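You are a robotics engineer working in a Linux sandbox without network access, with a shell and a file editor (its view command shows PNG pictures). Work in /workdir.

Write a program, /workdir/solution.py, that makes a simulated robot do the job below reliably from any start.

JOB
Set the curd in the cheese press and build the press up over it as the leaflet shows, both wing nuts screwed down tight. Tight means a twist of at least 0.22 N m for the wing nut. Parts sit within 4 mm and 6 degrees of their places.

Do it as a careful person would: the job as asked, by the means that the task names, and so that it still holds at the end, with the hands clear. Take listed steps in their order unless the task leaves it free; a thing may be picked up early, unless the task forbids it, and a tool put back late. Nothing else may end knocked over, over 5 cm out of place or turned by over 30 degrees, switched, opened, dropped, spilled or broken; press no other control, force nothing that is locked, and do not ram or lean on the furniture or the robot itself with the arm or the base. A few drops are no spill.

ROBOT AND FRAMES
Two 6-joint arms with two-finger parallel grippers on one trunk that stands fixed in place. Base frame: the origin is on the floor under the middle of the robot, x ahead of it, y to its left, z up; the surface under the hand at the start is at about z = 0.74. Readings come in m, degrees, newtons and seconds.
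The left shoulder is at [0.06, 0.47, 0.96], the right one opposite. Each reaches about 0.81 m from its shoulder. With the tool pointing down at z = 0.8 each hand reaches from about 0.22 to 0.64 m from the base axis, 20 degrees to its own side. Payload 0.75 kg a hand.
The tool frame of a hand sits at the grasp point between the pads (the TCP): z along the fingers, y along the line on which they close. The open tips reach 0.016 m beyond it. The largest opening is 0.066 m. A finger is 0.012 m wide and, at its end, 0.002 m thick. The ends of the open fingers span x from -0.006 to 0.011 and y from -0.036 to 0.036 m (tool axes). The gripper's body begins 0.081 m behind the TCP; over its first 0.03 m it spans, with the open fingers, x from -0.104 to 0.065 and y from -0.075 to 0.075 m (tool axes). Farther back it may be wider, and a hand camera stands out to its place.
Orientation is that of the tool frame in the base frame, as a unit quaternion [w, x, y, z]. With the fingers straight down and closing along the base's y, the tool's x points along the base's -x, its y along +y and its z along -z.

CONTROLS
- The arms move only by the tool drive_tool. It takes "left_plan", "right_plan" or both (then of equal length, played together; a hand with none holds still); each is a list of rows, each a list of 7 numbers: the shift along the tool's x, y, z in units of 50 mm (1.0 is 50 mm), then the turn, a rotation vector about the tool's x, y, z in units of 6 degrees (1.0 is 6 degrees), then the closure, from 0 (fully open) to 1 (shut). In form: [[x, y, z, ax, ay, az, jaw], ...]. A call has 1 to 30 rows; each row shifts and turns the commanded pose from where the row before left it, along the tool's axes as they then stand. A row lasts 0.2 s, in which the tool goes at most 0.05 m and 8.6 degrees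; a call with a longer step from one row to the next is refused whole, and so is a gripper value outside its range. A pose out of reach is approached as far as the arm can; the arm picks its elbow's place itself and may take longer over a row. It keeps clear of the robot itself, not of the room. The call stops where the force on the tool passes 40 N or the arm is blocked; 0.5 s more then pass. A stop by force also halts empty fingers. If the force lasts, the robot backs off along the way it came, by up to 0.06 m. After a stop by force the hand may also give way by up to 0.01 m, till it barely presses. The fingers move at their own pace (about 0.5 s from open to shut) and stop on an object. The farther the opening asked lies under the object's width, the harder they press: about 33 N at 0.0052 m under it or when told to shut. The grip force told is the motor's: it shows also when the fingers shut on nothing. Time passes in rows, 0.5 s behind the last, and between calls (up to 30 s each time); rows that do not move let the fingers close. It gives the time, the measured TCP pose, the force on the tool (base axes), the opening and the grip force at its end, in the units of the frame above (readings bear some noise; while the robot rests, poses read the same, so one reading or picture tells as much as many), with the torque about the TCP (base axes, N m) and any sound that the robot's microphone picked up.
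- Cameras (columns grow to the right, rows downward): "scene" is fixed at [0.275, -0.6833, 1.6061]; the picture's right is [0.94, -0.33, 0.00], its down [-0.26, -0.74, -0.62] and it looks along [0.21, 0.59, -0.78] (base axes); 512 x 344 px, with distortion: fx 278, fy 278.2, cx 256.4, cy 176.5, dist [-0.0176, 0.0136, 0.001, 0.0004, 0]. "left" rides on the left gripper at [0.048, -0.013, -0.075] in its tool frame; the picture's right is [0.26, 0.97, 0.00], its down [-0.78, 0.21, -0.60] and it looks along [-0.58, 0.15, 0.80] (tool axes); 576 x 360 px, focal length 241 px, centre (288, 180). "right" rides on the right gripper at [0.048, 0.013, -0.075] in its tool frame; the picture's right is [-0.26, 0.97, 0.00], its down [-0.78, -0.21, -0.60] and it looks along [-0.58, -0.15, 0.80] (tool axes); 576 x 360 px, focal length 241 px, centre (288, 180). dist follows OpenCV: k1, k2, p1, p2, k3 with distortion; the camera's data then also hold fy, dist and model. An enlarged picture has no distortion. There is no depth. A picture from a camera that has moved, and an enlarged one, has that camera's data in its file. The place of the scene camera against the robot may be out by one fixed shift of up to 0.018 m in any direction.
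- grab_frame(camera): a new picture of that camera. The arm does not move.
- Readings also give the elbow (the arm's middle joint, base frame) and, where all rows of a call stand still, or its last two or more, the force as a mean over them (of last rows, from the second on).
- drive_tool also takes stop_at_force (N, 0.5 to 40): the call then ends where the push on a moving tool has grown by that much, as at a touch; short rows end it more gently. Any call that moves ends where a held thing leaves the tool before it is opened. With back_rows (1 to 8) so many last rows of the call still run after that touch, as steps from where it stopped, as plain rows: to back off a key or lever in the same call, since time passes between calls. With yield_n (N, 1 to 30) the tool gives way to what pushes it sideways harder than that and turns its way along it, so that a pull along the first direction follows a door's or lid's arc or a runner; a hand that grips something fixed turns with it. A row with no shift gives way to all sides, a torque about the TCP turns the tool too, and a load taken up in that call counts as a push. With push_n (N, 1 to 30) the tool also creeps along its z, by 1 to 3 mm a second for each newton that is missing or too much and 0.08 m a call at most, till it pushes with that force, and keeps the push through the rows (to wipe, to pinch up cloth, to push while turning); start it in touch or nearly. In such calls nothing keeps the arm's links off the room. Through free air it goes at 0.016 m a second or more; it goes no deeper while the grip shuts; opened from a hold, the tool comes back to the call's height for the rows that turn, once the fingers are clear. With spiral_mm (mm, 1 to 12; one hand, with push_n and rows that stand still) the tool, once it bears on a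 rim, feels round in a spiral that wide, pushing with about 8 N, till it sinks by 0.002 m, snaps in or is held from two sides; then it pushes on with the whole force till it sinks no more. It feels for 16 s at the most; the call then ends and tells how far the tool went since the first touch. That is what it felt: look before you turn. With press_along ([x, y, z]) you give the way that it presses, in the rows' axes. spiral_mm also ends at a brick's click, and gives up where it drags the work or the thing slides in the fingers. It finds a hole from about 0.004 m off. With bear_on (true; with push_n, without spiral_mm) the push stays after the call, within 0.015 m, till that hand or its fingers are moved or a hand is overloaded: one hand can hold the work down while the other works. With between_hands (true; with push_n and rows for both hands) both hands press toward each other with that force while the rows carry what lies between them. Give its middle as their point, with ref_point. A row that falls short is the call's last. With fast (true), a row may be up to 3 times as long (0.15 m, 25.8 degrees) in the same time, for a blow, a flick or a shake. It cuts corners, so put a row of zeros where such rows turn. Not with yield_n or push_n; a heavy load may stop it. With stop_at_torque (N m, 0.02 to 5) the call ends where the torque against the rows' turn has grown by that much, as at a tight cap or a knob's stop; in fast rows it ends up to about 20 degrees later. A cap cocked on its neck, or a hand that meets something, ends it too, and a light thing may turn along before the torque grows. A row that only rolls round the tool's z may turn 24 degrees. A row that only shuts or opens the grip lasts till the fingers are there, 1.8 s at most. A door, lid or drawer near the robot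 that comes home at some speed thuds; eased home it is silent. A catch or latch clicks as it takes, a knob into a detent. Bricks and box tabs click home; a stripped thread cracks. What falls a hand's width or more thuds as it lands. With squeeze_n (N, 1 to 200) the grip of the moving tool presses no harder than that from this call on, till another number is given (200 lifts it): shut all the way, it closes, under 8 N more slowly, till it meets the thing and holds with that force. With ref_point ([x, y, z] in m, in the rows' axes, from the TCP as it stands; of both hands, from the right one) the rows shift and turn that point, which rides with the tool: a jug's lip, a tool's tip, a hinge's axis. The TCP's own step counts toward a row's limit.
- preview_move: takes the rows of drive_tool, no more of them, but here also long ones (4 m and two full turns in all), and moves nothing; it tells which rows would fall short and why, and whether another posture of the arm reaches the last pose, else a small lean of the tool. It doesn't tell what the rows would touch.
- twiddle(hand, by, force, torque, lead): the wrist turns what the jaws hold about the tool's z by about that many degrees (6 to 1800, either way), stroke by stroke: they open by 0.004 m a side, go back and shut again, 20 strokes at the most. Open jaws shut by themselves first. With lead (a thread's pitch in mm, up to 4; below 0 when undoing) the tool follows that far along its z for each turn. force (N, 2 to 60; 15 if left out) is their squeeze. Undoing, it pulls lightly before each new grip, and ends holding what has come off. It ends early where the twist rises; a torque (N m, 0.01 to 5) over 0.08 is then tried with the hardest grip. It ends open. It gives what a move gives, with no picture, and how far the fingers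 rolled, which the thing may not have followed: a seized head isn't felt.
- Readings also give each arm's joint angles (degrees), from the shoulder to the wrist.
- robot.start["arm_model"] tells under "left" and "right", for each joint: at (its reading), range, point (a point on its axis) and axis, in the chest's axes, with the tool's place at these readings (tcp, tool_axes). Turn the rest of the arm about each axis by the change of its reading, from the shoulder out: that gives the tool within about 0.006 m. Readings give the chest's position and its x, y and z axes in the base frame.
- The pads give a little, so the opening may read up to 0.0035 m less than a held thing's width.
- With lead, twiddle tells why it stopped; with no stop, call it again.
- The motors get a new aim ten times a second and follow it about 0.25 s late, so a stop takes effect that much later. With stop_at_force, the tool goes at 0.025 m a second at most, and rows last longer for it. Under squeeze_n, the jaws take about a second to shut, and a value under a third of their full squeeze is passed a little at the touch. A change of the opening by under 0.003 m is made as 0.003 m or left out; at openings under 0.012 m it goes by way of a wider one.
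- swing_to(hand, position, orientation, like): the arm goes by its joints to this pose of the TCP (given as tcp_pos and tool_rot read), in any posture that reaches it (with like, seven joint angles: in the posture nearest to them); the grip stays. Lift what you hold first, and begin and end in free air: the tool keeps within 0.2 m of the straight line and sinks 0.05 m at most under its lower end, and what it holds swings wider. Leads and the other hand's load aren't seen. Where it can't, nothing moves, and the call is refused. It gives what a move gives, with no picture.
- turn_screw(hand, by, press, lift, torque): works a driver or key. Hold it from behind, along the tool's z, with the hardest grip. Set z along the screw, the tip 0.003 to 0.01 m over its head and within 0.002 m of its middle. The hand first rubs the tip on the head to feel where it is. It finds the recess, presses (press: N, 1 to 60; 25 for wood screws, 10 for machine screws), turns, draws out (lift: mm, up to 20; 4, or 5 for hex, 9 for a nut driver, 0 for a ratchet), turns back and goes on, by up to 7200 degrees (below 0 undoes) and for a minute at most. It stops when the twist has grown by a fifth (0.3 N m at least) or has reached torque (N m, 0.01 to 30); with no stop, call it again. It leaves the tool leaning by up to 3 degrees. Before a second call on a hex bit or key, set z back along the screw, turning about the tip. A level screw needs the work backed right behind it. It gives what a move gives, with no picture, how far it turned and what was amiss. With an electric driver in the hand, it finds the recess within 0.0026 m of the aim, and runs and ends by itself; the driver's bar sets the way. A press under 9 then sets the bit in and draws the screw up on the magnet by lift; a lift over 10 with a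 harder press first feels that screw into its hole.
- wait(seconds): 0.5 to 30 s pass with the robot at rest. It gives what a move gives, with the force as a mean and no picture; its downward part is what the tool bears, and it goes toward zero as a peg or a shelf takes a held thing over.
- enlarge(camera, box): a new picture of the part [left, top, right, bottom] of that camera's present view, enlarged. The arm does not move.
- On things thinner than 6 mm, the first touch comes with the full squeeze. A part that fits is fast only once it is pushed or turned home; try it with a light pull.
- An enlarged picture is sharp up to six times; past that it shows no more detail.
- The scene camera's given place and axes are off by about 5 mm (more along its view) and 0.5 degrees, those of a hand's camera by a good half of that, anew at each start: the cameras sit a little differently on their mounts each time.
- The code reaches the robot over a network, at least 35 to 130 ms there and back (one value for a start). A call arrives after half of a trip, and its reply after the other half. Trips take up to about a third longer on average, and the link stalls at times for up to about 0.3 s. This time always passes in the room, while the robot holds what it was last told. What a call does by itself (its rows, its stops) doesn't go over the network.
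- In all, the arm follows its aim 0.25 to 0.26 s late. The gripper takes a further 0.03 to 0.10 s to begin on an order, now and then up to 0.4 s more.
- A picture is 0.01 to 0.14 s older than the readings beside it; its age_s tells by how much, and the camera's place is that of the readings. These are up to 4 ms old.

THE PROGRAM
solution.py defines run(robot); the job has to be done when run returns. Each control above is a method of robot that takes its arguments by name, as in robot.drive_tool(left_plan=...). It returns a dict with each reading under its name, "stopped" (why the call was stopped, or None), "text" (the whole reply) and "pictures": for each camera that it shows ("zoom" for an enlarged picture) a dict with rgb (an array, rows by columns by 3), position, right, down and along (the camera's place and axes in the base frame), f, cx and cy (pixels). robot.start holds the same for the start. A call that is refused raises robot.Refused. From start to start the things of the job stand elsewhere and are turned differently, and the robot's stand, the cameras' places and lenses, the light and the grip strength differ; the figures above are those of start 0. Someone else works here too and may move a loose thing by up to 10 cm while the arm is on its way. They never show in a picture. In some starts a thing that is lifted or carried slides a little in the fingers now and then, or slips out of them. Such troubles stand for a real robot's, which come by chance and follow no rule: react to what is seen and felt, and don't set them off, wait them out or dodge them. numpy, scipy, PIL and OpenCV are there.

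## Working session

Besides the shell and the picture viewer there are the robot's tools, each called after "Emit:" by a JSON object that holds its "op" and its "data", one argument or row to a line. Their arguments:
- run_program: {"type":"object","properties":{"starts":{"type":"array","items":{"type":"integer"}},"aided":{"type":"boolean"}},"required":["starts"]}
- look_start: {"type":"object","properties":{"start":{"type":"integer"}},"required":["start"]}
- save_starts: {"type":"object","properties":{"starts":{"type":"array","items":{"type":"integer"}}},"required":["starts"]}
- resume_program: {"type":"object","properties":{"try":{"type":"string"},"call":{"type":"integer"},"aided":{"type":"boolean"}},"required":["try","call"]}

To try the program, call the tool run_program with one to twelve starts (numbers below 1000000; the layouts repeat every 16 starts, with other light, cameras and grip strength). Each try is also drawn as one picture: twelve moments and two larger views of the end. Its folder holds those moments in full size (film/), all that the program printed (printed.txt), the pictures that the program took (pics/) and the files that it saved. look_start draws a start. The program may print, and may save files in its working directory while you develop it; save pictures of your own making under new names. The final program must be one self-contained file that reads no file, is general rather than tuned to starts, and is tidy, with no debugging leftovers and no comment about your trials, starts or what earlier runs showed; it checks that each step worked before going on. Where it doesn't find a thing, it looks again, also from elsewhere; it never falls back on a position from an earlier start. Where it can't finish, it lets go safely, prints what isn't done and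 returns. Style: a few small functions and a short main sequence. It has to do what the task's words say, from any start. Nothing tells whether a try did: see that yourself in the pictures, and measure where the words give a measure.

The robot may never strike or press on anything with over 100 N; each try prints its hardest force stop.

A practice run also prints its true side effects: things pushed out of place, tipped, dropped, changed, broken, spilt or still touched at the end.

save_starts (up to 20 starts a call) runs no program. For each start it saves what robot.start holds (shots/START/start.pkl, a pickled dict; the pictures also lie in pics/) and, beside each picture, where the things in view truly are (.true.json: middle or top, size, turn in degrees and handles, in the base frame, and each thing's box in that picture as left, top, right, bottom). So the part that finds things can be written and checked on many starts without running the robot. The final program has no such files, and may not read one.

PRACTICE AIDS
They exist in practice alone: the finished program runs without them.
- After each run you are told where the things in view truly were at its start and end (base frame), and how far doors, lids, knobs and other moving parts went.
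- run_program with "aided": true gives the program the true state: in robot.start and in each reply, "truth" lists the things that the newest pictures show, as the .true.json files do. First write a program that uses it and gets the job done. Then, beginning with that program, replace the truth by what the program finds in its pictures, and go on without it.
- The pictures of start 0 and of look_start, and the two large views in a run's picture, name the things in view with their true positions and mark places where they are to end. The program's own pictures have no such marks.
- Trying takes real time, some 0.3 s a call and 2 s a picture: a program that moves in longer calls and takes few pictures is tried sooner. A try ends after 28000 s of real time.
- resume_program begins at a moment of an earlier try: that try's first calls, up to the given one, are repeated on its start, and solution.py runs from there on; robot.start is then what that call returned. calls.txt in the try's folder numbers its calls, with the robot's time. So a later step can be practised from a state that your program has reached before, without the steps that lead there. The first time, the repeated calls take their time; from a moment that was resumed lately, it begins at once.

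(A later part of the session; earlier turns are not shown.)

```bash
cd /workdir; cat src/b_view.py; cat tools/dev.py; cat tools/t32.py
```

```text
# ---------------------------------------------------------------- fitting solids to pictures

SURPRISE = 0.004  # what a fit has to gain in its match for each squared spread that it strays from the guess


class View:
    """A picture, the pose of its camera, and the things that may stand in front of what is looked for."""

    def __init__(self, picture, camera, screens=()):
        self.camera, self.screens = camera, list(screens)
        self.focal, self.centre = picture["f"], np.array([picture["cx"], picture["cy"]]) - 0.5
        self.colours = cv2.GaussianBlur(picture["rgb"].astype(np.float32), (0, 0), 0.7)
        self.size = np.array(self.colours.shape[1::-1])
        gx, gy = (cv2.Sobel(self.colours, -1, *order, scale=1 / 8) for order in ((1, 0), (0, 1)))
        xx, xy, yy = ((a * b).sum(2) for a, b in ((gx, gx), (gx, gy), (gy, gy)))
        faint = (1.5 + 0.03 * cv2.blur(self.colours.sum(2) / 3, (5, 5))) ** 2
        self.grain = np.dstack([xx - yy, 2 * xy]) / (xx + yy + faint)[..., None]

    @property
    def eye(self):
        return place_of(self.camera)

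    def of(self, thing):
        """The same view, with this thing no longer a screen."""
        view = copy.copy(self)
        view.screens = [screen for screen in self.screens if screen is not thing]
        return view

    def pixels(self):
        return np.stack(np.meshgrid(*map(np.arange, self.size)), -1)

    def project(self, points):
        local = apply(inverse(self.camera), points)
        return self.centre + self.focal * local[..., :2] / np.maximum(local[..., 2:], 1e-3)

    def ray(self, pixels):
        flat = (np.asarray(pixels, float) - self.centre) / self.focal
        return unit(np.concatenate([flat, np.ones_like(flat[..., :1])], -1) @ self.camera[:3, :3].T)

    def shows(self, points, border=2):
        pixels = self.project(points)
        seen = ((pixels >= border) & (pixels < self.size - border)).all(-1)
        seen[seen] = ~screened(self.screens, points[seen], self.eye, 2 * MM)
        return seen

    def outline(self, solids, pose, spacing=4):
        """The solids' visible edge points, their pixels and the edges' normals in the picture."""
        eye = apply(inverse(pose), self.eye)
        edges = [edge for solid in solids for edge in solid.edges(eye, spacing * length(eye) / self.focal)]
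        points, ways = (np.concatenate(part) for part in zip(*edges))
        points, ways = apply(pose, points), ways @ pose[:3, :3].T
        strides = np.minimum(length(np.diff(self.project(points), axis=0, prepend=0)), 12)
        seen = np.diff(np.cumsum(strides) // np.clip(strides.sum() / 300, spacing / 2, 10), prepend=-1) > 0
        seen[seen] = self.shows(points[seen])
        seen[seen] = ~hidden(solids, pose, points[seen], self.eye, -0.1 * MM)
        points, ways, pixels = points[seen], ways[seen], self.project(points[seen])
        return points, pixels, unit(self.project(points + 1e-4 * ways) - pixels)[:, ::-1] * [1, -1]

    def find_edges(self, pixels, normals, reach):
        """How far along its normal the likeliest edge lies from each pixel, and how clear it is (0 to 1)."""
        steps = np.arange(-reach - 1, reach + 1.1, 0.5)
        line = pixels[:, None] + steps[:, None] * normals[:, None]
        profile = sum(sample(self.colours, line + side * normals[:, None, ::-1] * [1, -1]) for side in (-1, 0, 1)) / 3
        slope = length(profile[:, 2:] - profile[:, :-2])
        clear = slope / (slope + 2.5 + 0.04 * profile[:, 1:-1].mean(2))
        before, here, after = slope[:, :-2], slope[:, 1:-1], slope[:, 2:]
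        merit = clear[:, 1:-1] ** 2 * np.exp(-(steps[2:-2] / reach) ** 2) * ((here >= before) & (here > after))
        best = np.arange(len(pixels)), merit.argmax(1)
        finer = 0.25 * (before - after)[best] / np.minimum((before - 2 * here + after)[best], -1e-6)
        return steps[2:-2][best[1]] + np.clip(finer, -0.25, 0.25), clear[:, 1:-1][best] * (merit[best] > 0)

    def slopes(self, points, normals, pivot):
        """Pixels moved along the normals for each part of a step about the pivot."""
        local = apply(inverse(self.camera), points)
        push = np.c_[normals, -(normals * local[:, :2]).sum(1) / local[:, 2]] * self.focal / local[:, 2:]
        push = push @ self.camera[:3, :3].T
        return np.c_[push, np.radians(np.cross(points - pivot, push))]

    def agreement(self, pixels, normals, blur=0.0):
        """How well the picture's edges run as the given ones do: near 0 by chance, 1 at best."""
        grain = cv2.GaussianBlur(self.grain, (0, 0), blur) if blur else self.grain
        x, y = normals[..., 0], normals[..., 1]
        return (sample(grain, pixels) * np.stack([x * x - y * y, 2 * x * y], -1)).sum(-1)


def enlarged(robot, name, camera, focal, frame, points):
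    """The named camera's view, enlarged round the points."""
    local = apply(inverse(camera), points)
    pixels = frame / 2 + focal * local[:, :2] / np.maximum(local[:, 2:], 0.02)
    low, high = np.clip([pixels.min(0), pixels.max(0)], 0, frame)
    size = frame * np.clip(((high - low) / frame).max(), 1 / 6, 0.95)
    corner = np.clip((low + high - size) / 2, 0, frame - size)
    return View(robot.enlarge(camera=name, box=[int(v) for v in (*corner, *corner + size)])["pictures"]["zoom"], camera)


def sample(image, pixels):
    """The image's values at an array of pixels, which need not be whole."""
    flat = np.asarray(pixels, np.float32).reshape(-1, 2)
    padded = np.resize(flat, (len(flat) // 1024 + 1, 1024, 2))
    values = cv2.remap(image, padded, None, cv2.INTER_LINEAR, borderMode=cv2.BORDER_REPLICATE)
    return values.reshape(-1, *image.shape[2:])[:len(flat)].reshape(*np.shape(pixels)[:-1], *image.shape[2:])


def spread_of(across, up, lean, spin):
    """A spread of poses (its columns are independent, likely steps), from millimetres and degrees."""
    return np.diag([across * MM, across * MM, up * MM, lean, lean, spin])


def refine(solids, pose, views, spread, prior=None, reaches=(6, 4, 3, 2, 2, 1.5)):
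    """The pose that lays the solids' edges on those of the views, within about the spread of the prior.
    Also gives what the views alone know about it (an inverse covariance)."""
    prior, stiffness = pose if prior is None else prior, np.linalg.inv(spread @ spread.T)
    knowledge = np.zeros((6, 6))
    for reach in reaches:
        rows = []
        for view in views:
            points, pixels, normals = view.outline(solids, pose)
            if len(points):
                noise = math.hypot(0.4, 0.15 * MM * view.focal / length(place_of(pose) - view.eye))
                rows.append(np.c_[view.slopes(points, normals, place_of(pose)),
                                  *view.find_edges(pixels, normals, reach), np.full(len(points), 3 * noise)])
        if not rows:
            break
        slopes, (gaps, clear, noise) = np.concatenate(rows)[:, :6], np.concatenate(rows)[:, 6:].T
        step, pull = np.zeros(6), stiffness @ step_between(pose, prior)
        for _ in range(4):
            weights = clear ** 2 / (1 + ((gaps - slopes @ step) / (0.4 * reach)) ** 2) ** 2 / noise ** 2
            knowledge = slopes.T * weights @ slopes
            step = np.linalg.solve(knowledge + stiffness, slopes.T * weights @ gaps + pull)
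        pose = nudged(pose, step)
    return pose, knowledge


def match(solids, pose, views):
    """How well the solids at this pose agree with the views (0 to 1)."""
    scores = np.concatenate([view.agreement(*view.outline(solids, pose)[1:]) for view in views])
    return scores.sum() / (len(scores) + 12)


def slide(solids, pose, view, radius, count=1):
    """The poses, at the same distance and up to radius pixels off, at which the solids best suit the view."""
    _, pixels, normals = view.outline(solids, pose)
    keep = np.linspace(0, len(pixels) - 1, min(len(pixels), 250)).astype(int)
    stride = max(1.0, radius / 24)
    grid = np.arange(-radius, radius + 0.1, stride)
    offsets = np.stack(np.meshgrid(grid, grid), -1)
    scores = view.agreement(pixels[keep] + offsets[:, :, None], normals[keep], 0.7 * stride).sum(-1) / (len(keep) + 3)
    peaks = np.argwhere(scores == ndimage.maximum_filter(scores, 5))
    peaks = peaks[np.argsort(-scores[tuple(peaks.T)])[:count]]
    ray = place_of(pose) - view.eye
    middle = pixels.mean(0) if len(pixels) else view.centre
    swings = [np.degrees(np.cross(view.ray(middle), view.ray(middle + offsets[tuple(peak)]))) for peak in peaks]
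    return [(scores[tuple(peak)], shift(*np.cross(np.radians(swing), ray)) @ pose) for peak, swing in zip(peaks, swings)]


def scatter(solids, pose, views, spread):
    """Poses within about the spread that suit the views, with rough scores: the ends of many short random climbs."""
    draws, outlines = np.zeros((40, 6)), [[part[::1 + len(part) // 80] for part in view.outline(solids, pose)] for view in views]
    for reach, blur in ((1.2, 3), (0.5, 2.5), (0.3, 2), (0.15, 1.5)):
        draws = draws[:, None] + reach * CHANCE.normal(size=(len(draws), 25, 6)) * (np.arange(25) > 0)[:, None]
        scores = -SURPRISE * length(draws) ** 2
        for view, (points, pixels, normals) in zip(views, outlines):
            moves = [draws @ (view.slopes(points, way + 0 * normals, place_of(pose)) @ spread).T for way in np.eye(2)]
            scores += view.agreement(pixels + np.stack(moves, -1), normals, blur).sum(-1) / (len(points) + 3) / len(views)
        draws, scores = draws[np.arange(len(draws)), scores.argmax(1)], scores.max(1)
    return [(score, nudged(pose, spread @ draw)) for score, draw in zip(scores, draws)]
import sys,pickle,json,glob,time
sys.path.insert(0,'/workdir/tools')
from mont import mont
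import os
def load(*names):
    g=sys._getframe(1).f_globals
    for f in sorted(glob.glob('/workdir/src/*.py')):
        if not names or os.path.basename(f)[0] in names: exec(compile(open(f).read(),f,'exec'),g)
    g['np'].set_printoptions(precision=4,suppress=True,linewidth=200)
import numpy as np, cv2
def campose(pic):
    T=np.eye(4); M=np.array([pic['right'],pic['down'],pic['along']]).T; U,_,V=np.linalg.svd(M); T[:3,:3]=U@V; T[:3,3]=pic['position']; return T
def draw(view,items,scale=1,crop=None):
    im=np.clip(view.colours,0,255).astype(np.uint8).copy()
    if scale!=1: im=cv2.resize(im,None,fx=scale,fy=scale,interpolation=cv2.INTER_CUBIC)
    for k,(solids,pose) in enumerate(items):
        _,px,_=view.outline(solids,pose,4/scale)
        for u in (px+0.5)*scale-0.5:
            x,y=int(round(u[0])),int(round(u[1]))
            if 0<=y<im.shape[0] and 0<=x<im.shape[1]: im[y:y+2,x:x+2]=[(0,255,0),(0,255,255),(255,0,255),(255,255,0)][k%4]
    return im
import functools
@functools.cache
def picmap(run):
    calls=[int(l.split()[0]) for l in open(f'/workdir/runs/{run}/calls.txt') if 'enlarge' in l]
    files=sorted(glob.glob(f'/workdir/runs/{run}/pics/*_zoom.png'),key=lambda f:int(os.path.basename(f).split('_')[0])); return dict(zip(calls[::-1],files[::-1]))
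def picture(run,call):
    f=picmap(run)[call]; p=json.load(open(f[:-3]+'json')); p['rgb']=cv2.imread(f)[:,:,::-1]; return p
def bench_of(G,path):
    c=pickle.load(open(path,'rb'))
    class R: start=pickle.load(open('/workdir/shots/0/start.pkl','rb'))
    b=G['Bench'](R)
    for d in c['things']: t=G['Thing'](d['kind'],d['pose']); t.__dict__.update(d); b.things.append(t)
    b.base=b.all('base')[0]
    for a,d in zip(b.arms,c['arms']): a.__dict__.update(d); a.load=d['load'] and (b.things[d['load'][0]],d['load'][1])
    return b,c
U=np.array([1e3,1e3,1e3,1,1,1])
def view_at(G,bench,run,call,side=None,opening=None):
    """Rebuilds the calibrated view of a call; moves the arm there."""
    st=pickle.load(open('/workdir/shots/%d/start.pkl'%(int(run.split('start')[1])%16),'rb')); p=picture(run,call); opts=[]
    for arm in bench.arms:
        if side and arm.side!=side: continue
        T=np.eye(4); T[:3,3]=st[arm.side+'_tcp_pos']; T[:3,:3]=G['Rotation'].from_quat(np.roll(st[arm.side+'_tool_rot'],-1)).as_matrix()
        tool=campose(p)@np.linalg.inv(np.linalg.inv(T)@campose(st['pictures'][arm.side])); q=G['angles_for'](G['SHOULDERS'][arm.side],tool)
        opts.append((min(G['strain'](q),50)+abs(q[0])/100,arm,q))
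    _,arm,q=min(opts,key=lambda o:o[0]); arm.readings=q
    if opening is not None: arm.opening=opening
    if arm.load: arm.load[0].pose=arm.pose@arm.load[1]
    v=G['View'](p,arm.camera(q,arm.flaws)); v.screens=[G['Thing']('hand',arm.pose,G['fingers'](arm.opening)+G['knuckles'](arm.opening)),G['STAND'],*bench.things]
    return v,arm
def save(ims,cols=2,name='m'):
    ims=list(ims); ims+=[0*ims[0]]*(-len(ims)%cols); cv2.imwrite('/workdir/pics/%s.png'%name,np.vstack([np.hstack(ims[i:i+cols]) for i in range(0,len(ims),cols)])[:,:,::-1])
def looks(run):
    out=[]
    with open(f'/workdir/runs/{run}/looks.pkl','rb') as f:
        try:
            while 1: out.append(pickle.load(f))
        except EOFError: return out
@functools.cache
def _start(): return pickle.load(open('/workdir/shots/0/start.pkl','rb'))
def bench_at(G,L):
    class R: start=_start()
    b=G['Bench'](R)
    for d in L['things']: t=G['Thing'](d['kind'],d['pose']); t.__dict__.update(d); b.things.append(t)
    b.base=(b.all('base') or [None])[0]
    for a,d in zip(b.arms,L['arms']): a.__dict__.update(d); a.load=d['load'] and (b.things[d['load'][0]],d['load'][1])
    return b
def view_of(G,run,L,b=None):
    """The view of a logged look; with b, its screens are b's things."""
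    own=bench_at(G,L); arm=[a for a in own.arms if a.side==L['side']][0]
    v=G['View'](picture(run,L['call']),arm.camera(arm.readings,arm.flaws))
    v.screens=[G['Thing']('hand',arm.pose,G['fingers'](arm.opening)+G['knuckles'](arm.opening)),G['STAND'],*(b or own).things,*own.other(arm).body()]
    return v
from t7 import *
import t7
L=[L for L in looks('045_start47') if L['call']==674][0]
t7.line=''; setup(15); b=bench_at(vars(t7),L); b.robot=t7.robot
for a in b.arms:
    a.robot=t7.robot; T=links(SHOULDERS[a.side],a.readings)[-1]; t7.robot.T[a.side]=T; a.aim=a.readings
    t7.robot.r[a.side+'_tcp_pos']=T[:3,3]; t7.robot.r[a.side+'_tool_rot']=np.roll(Rotation.from_matrix(T[:3,:3]).as_quat(),1)
bar=[t for t in b.all('bar') if not t.fitted][0]
send=Arm.send
def spy(arm,orders,**k):
    if arm.load and len(orders)>8:
        for q,_ in orders[::3]:
            T=links(arm.shoulder,q+arm.flaws[:6])[-1]; P=T@arm.load[1]; pts=apply(P,skin_points('bar'))
            print(q.round(),place_of(T).round(3),'low %.0f gap %.0f'%(1e3*(pts[:,2].min()-TABLE),1e3*gaps(pts,0,without(b.things,bar))),'long axis z %.2f'%P[2,0],'held',(place_of(inverse(arm.load[1]))*1e3).round())
    return send(arm,orders,**k)
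Arm.send=spy
tip_over(b,bar)
```

```bash
cd /workdir; cat src/c_parts.py src/k_pull.py; ls runs | tail -40; df -h . | tail -1
```

```text
# ---------------------------------------------------------------- the parts and the hand (mm; a part's origin is at its foot)

ROD_X, ROD_TOP, PLATE_TOP = 95.7, 233.5, 25
PLATE = [box((-130, 130), (-85, 85), (3, PLATE_TOP)),
         *(Tube(7, PLATE_TOP, PLATE_TOP + 7, at=(x, 0), rims=(1,)) for x in (-ROD_X, ROD_X)),
         *(Tube(4, PLATE_TOP, PLATE_TOP + 6.5, at=at) for at in itertools.product((-53.4, 53.4), repeat=2))]
RODS = [[Tube(3.75, PLATE_TOP + 7, ROD_TOP - 23.5, at=(x, 0), rims=(1,)), Tube(4, ROD_TOP - 23.5, ROD_TOP - 1, at=(x, 0), rims=(1,)),
         Tube(3.2, ROD_TOP - 1, ROD_TOP, at=(x, 0), rims=(1,))] for x in (-ROD_X, ROD_X)]
BASE = PLATE + RODS[0] + RODS[1]
WING = [(7.6, 1.4), (13.1, 3.1), (20.5, 11.8), (20.4, 19.3), (14.1, 20.3), (7.6, 11)]
SHAPES = {
    "base": BASE,
    "board": [box((-110, 110), (-50, 50), (0, 8)), *(Tube(3.5, 8, 22, at=(x, 20), rims=(1,)) for x in (-80, -30)),
              *(box((x - 8, x + 8), (17, 33), (8, 16)) for x in (20, 75))],
    "leaflet": [Block(*([(x, -96, 0), (x, 96, 0), (x, 56, 265)] for x in (-210, 210)))],
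    "dish": [Tube(70, 0, 24, 66.3), Tube(54, 3, 9, 51.9, rims=(1,)), Tube(52.2, 3, 6.9, 49.9, rims=(1,)), Tube(67, 0.5, 4, rims=())],
    "hoop": [Tube(49, 0, 75, 46.4), Tube(46.7, 1, 74, 45.4, rims=(1,)), Tube(45, 1, 47, rims=(1,))],
    "follower": [Tube(44.5, 0, 12), Tube(10, 12, 30), Tube(8, 30, 32, rims=(1,))],
    "block": [Tube(21.6, 0, 45, 10.3)],
    "bar": [box((-118, 118), (-17, 17), (0, 18)), *(Tube(4.8, -0.05, 18.05, at=(x, 0)) for x in (-ROD_X, ROD_X))],
    "spring": [Tube(8.8, 2.8, 37.2, 5.5)],
    "washer": [Tube(13, 0, 3, 4.3)],
    "rod's end": [Tube(13, 213, 216), Tube(4, 216, ROD_TOP - 1, rims=(1,)), Tube(3.2, ROD_TOP - 1, ROD_TOP, rims=(1,))],
    "nut": [Tube(8.3, 0, 11, 4.2), *(Block(*([(x, side * y, z) for y, z in WING] for x in (-1.5, 1.5))) for side in (-1, 1))]}
# Edges that help to tell a part from other things, though not to measure it.
MARKS = {"spring": [Tube(8.9, z, z + 0.01, rims=(1,)) for z in range(6, 36, 4)]}
PALM = [box((-25, 25), (-75, 75), (-100, -81)), box((-104, -30), (-23, 23), (-138, -95)), box((30, 68), (-28, 28), (-95, -65)),
        Tube(42, -200, -100)]


class Thing:
    """A part, or something that is only in the way."""

    def __init__(self, kind, pose, solids=None):
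        self.kind, self.pose, self.solids = kind, pose, solids or SHAPES[kind]
        self.fitted, self.lost, self.margin = False, False, 0.0


# The robot keeps its arms somewhat away from its own stand.
STAND = Thing("stand", np.eye(4), [box((-400, 178), (-700, 700), (773, 835)), *(Tube(85, 835, 1000, at=(60, y)) for y in (-470, 470))])
STAND.margin = 0.012


def lost(thing, how="is not where it was"):
    thing.lost = True
    return Trouble(f"the {thing.kind} {how}")


@functools.cache
def edge_points(kind):
    return np.concatenate([points for solid in SHAPES[kind] for eye in (X, Y) for points, _ in solid.edges(eye, 3 * MM)])


@functools.cache
def outer_points(kind):
    """Points on a part's edges, about a centimetre apart."""
    return edge_points(kind)[np.unique((edge_points(kind) / (10 * MM)).round(), axis=0, return_index=True)[1]]


@functools.cache
def skin_points(kind):
    """Points on a part's edges and across its underside."""
    low, high = bounds(SHAPES[kind])
    sole = np.array(list(itertools.product(*(np.arange(low[axis], high[axis], 12 * MM) for axis in (0, 1)), [low[2]])))
    return np.r_[outer_points(kind), sole[np.min([solid.distance(sole) for solid in SHAPES[kind]], axis=0) < 1.5 * MM]]


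def points_on(thing):
    points = outer_points(thing.kind)
    return apply(thing.pose, points[np.linspace(0, len(points) - 1, min(len(points), 30)).astype(int)])


def middle_of(thing):
    return apply(thing.pose, np.mean(bounds(thing.solids), axis=0))


def corners_of(thing, margin=0.0):
    low, high = bounds(thing.solids)
    return apply(thing.pose, list(itertools.product(*zip(low - margin, high + margin))))


def without(things, *others):
    return [thing for thing in things if thing not in others]


def locate(thing, guesses, views, spread, tries=5):
    """The match and the pose of a thing that lies within about the spread of one of the guesses, most likely the first."""
    solids, views, fits = thing.solids, [view.of(thing) for view in views], []
    starts = [(score, pose, index) for index, guess in enumerate(guesses) for score, pose in scatter(solids, guess, views, spread)]
    for _, pose, index in [(0, guesses[0], 0), *best(starts, tries)]:
        pose = refine(solids, pose, views, spread, guesses[index], (7, 5, 3, 2, 2))[0]
        strays = length(np.linalg.solve(spread, step_between(guesses[index], pose))) ** 2 + 5 * (index > 0)
        fits.append((match(solids, pose, views) - SURPRISE * strays, pose))
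    pose = best(fits)[0][1]
    return math.sqrt(math.prod(max(match(edges, pose, views), 0) for edges in (solids, MARKS.get(thing.kind, solids)))), pose


def fingers(opening):
    """The fingers' tapered ends, in the tool frame."""
    tip = [(-1.3, 0, 16), (8.7, 0, 16), (8.7, 1.5, 16), (-1.3, 1.5, 16)]
    root = [(-21.5, 5.4, -45), (20.5, 6.3, -45), (21.1, 27.9, -45), (-21.5, 27.9, -45)]
    return [Block(*([(x, side * (opening / MM / 2 + y), z) for x, y, z in ring] for ring in (tip, root))) for side in (-1, 1)]


def knuckles(opening):
    """The fingers' thick rear parts."""
    return [box((-25, 32), sorted(side * (opening / MM / 2 + y) for y in (6, 27)), (-70, -44)) for side in (-1, 1)]


def camera_mount(side):
    """The hand camera's pose in the tool frame as it is built, before it is measured."""
    sign = 1 if side == "left" else -1
    return shift(0.0484, -0.0129 * sign, -0.074) @ turn(Z, 90 - 14.84 * sign) @ turn(X, -36.64)


@functools.cache
def hand_balls(side):
    """Balls that fill the shut hand: middle in the tool frame, radius, and their share of the opening along y."""
    body = [(50, -13 if side == "left" else 13, -79, 20), (-6, 0, -125, 40), (0, 0, -165, 40), (-45, 0, -122, 25),
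            *((x, y, z, 15) for x in (-70, -91) for y in (-10, 10) for z in (-109, -127)),
            *((x, y, -95, 15) for x in (-13, 13) for y in range(-63, 64, 18))]
    finger = [(x, 16, z, 12.5) for x in (-14, 3, 21) for z in (-52, -69)]
    for back in (0.8, 6, 12, 20, 30, 42, 55):
        radius = 0.75 + 0.17 * back
        edges = -1.3 - 0.33 * back + 0.7 * radius, 8.7 + 0.2 * back - 0.7 * radius
        finger += [(x, 0.1 * back + radius, 16 - back, radius) for x in edges]
    return np.array([(*np.array(ball) * MM, 0) for ball in body]
                    + [(*np.array(ball) * [1, sign, 1, 1] * MM, sign / 2) for ball in finger for sign in (-1, 1)])


FRAME, FOCAL = np.array([576, 360]), 241.3


# ---------------------------------------------------------------- pulling things within reach

# Pulled by a rod or a hole at one end, a thing follows like a trailer whose axle lies so far behind that.
TRAILS, EASY_REACH, MOST_REACH, LONGEST_PULL = {"base": 0.267, "bar": 0.15}, 0.545, 0.59, 0.1


def farther_rod(base):
    """How far the remoter rod stands from the shoulder that is nearest to it."""
    rods = apply(base, np.outer((ROD_X, -ROD_X), MM * X))
    return max(min(length((rod - shoulder)[:2]) for shoulder in SHOULDERS.values()) for rod in rods)


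def trailed(thing, end, way):
    """The thing's poses while one end (1 or -1) is pulled along the way."""
    poses = [thing.pose]
    for _ in range(12):
        rod, axle = apply(poses[-1], np.outer((ROD_X * MM, ROD_X * MM - TRAILS[thing.kind]), end * X))
        along = unit(rod + way / 12 - axle)
        poses.append(shift(*rod + way / 12 - ROD_X * MM * along) @ turn(Z, math.degrees(math.atan2(*end * along[1::-1]))))
    return poses


def rod_grip(bench, end, poses):
    """The arm and the tool's pose with which the rod is most easily pulled as the base goes through the poses; or None.
    A finger has to push the rod, as friction hardly holds it."""
    rods, choices = [apply(pose, np.array([end * ROD_X, 0, 62]) * MM) for pose in poses], []
    for arm in bench.arms:
        tools = np.array([turn(Z, bearing(arm, rods[0]) + swing) @ turn(Y, 180 - lean) @ shift(-3.7 * MM, 0, -5 * MM)
                          for swing in range(-75, 76, 15) for lean in (35, 45, 55, 65)])
        pushing = abs(tools[:, :3, 1] @ unit(rods[-1] - rods[0]))
        costs = np.where(pushing > 0.8, 6 * (1 - pushing), np.inf)
        for rod, pose in zip(rods, poses):
            motion = pose @ inverse(poses[0])
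            things = [Thing(thing.kind, motion @ thing.pose) if thing.fitted else thing for thing in bench.things]
            costs += tool_costs(arm, shift(*rod) @ tools, 0.036, APPROACH, 0, things)
        choices += [(-cost, arm, shift(*rods[0]) @ tool) for cost, tool in zip(costs, tools) if np.isfinite(cost)]
    return best(choices)[0][1:] if choices else None


def plan_pull(bench):
    """The first leg of the best clear pull that leaves both rods within easy reach: the rod's end, its way, the arm and its pose."""
    def awkward(base):
        return abs(base[1, 3]) + 10 * max(farther_rod(base) - EASY_REACH + 0.02, 0)

    loose, pulls = [thing for thing in bench.things if not thing.fitted], []
    plate = outer_points("base")[outer_points("base")[:, 2] < 0.03]
    for end, compass, far in itertools.product((1, -1), range(0, 360, 10), np.arange(0.03, 0.3, 0.015)):
        way = apply(turn(Z, compass), far * X)
        poses = trailed(bench.base, end, way)
        gain = awkward(bench.base.pose) - awkward(poses[-1]) - 0.3 * far
        if farther_rod(poses[-1]) < EASY_REACH and gain > 0.04 and apply(poses[-1], plate)[:, 0].min() > 0.21:
            pulls.append((gain, end, way, poses))
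    for _, end, way, poses in best(pulls, len(pulls)):
        gap = gaps(np.array([apply(pose, plate) for pose in poses]), 0, loose)
        way = way / math.ceil(length(way) / LONGEST_PULL)
        grip = gap.min() > min(gap[0] - 2 * MM, 0.015) and rod_grip(bench, end, trailed(bench.base, end, way)[::6])
        if grip:
            return end, way, *grip
    return None


def pull_press(bench, end, way, arm, tool):
    """Pulls a rod along the way, making up for what the arm gives, and measures where the press has got to."""
    arm.grip(0.036)
    go(bench, arm, [tool @ shift(0, 0, -BACK)])
    arm.settle(tool @ shift(0, 0, -0.02), 2 * MM)
    arm.glide([tool], 0.006, learn=0)
    arm.grip(0, squeeze_n=200)
    if any(arm.opening > 3 * MM and arm.glide([shift(*way) @ tool], 0.006, learn=0) for _ in range(8)):
        arm.glide([shift(*2 * way - place_of(arm.pose - tool)) @ tool], 0.006, learn=0)
    arm.glide([arm.pose], learn=0)
    bench.move_press(trailed(bench.base, end, place_of(arm.pose - tool) * [1, 1, 0])[-1])
    arm.grip(0.05)
    arm.glide([arm.pose @ shift(0, 0, -BACK)])
    if not examine(bench, bench.base):
        raise Trouble("the base is not where it was")


def bring_within_reach(bench):
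    """If a rod is too far off for screwing, pulls the press nearer as soon as there is room for that."""
    if farther_rod(bench.base.pose) > MOST_REACH:
        for pull in itertools.islice(iter(lambda: plan_pull(bench), None), 8):
            pull_press(bench, *pull)


def plan_drag(bench, bar):
    """The best clear drag after which a bar can be gripped: the arm, its pose with a fingertip's corner in a hole, and the way."""
    others, drags = without(bench.things, bar), []
    hooks = np.array([turn(Z, spin) @ turn(Y, 180 + lean) @ shift(-corner * MM, 0, -16 * MM)
                      for spin in range(0, 360, 15) for lean, corner in ((35, -1.3), (-40, 8.7))])
    for end, compass, far in itertools.product((1, -1), range(0, 360, 20), (0.06, 0.1, 0.14)):
        way, tools = apply(turn(Z, compass), far * X), shift(*apply(bar.pose, np.array([end * ROD_X, 0, 18]) * MM)) @ hooks
        poses = trailed(bar, end, way)
        gap = gaps(np.array([apply(pose, outer_points("bar")) for pose in poses]), 0, others)
        if gap.min() > min(gap[0], 0.01) - 2 * MM and poses[-1][0, 3] > 0.25:
            there = costs_at(bench.arms, "bar", poses[-1], APPROACH, LIFT, others).min() + 5 * far
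            for arm in bench.arms:
                costs = there + sum(tool_costs(arm, shift(*part * way) @ tools, 0, APPROACH, 0, others) for part in (0, 0.5, 1))
                drags += [(-cost, arm, tool, way) for cost, tool in zip(costs, tools) if np.isfinite(cost)]
    return [drag[1:] for drag in best(drags)]


def drag_bar(bench, bar):
    """Hooks a bar that no hand can grip by one of its holes, bears on it lightly and drags it to a freer place."""
    for arm, tool, way in plan_drag(bench, bar):
        arm.grip(0)
        tool = come_near(bench, arm, bar, tool[None])
        arm.glide([shift(0, 0, 3 * MM) @ tool], 0.003, learn=0)
        unloaded = arm.force[2]
        for depth in np.arange(2, 16, 1.5) * MM:
            if not arm.glide([shift(0, 0, -depth) @ tool], 0.003, learn=0) or arm.force[2] > unloaded + 6:
                break
        arm.glide([shift(*way - depth * Z) @ tool], 0.003, learn=0)
        raise_hand(arm, BACK)


def tip_over(bench, thing):
    """Takes a flat part that has fallen on its narrow side and sets it down leaning, so that it falls flat."""
    grips = SIDE_GRIPS[thing.kind]
    costs = costs_at(bench.arms, thing.kind, thing.pose, APPROACH, lift_for(thing, bench.things), bench.things, grips)
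    if np.isfinite(costs.min()):
        arm = bench.arms[costs.argmin() // len(grips)]
        take(bench, arm, thing, grips[costs.argmin() % len(grips)])
        lift(bench, arm)
        put_aside(bench, arm)
035_start41
035_start44
035_start45
036_start41
037_start41
038_start33
038_start35
038_start36
038_start39
038_start50
038_start57
039_start57
040_start57
041_start57
042_start38
042_start42
042_start43
042_start46
042_start49
043_start47
043_start53
043_start60
043_start61
043_start62
043_start73
044_start23
044_start44
044_start47
044_start60
044_start61
044_start62
045_start47
046_start64
046_start66
046_start68
046_start72
046_start74
046_start79
047_start72
048_start72
/dev/vda        252G  9.7G   72G  12% /
```

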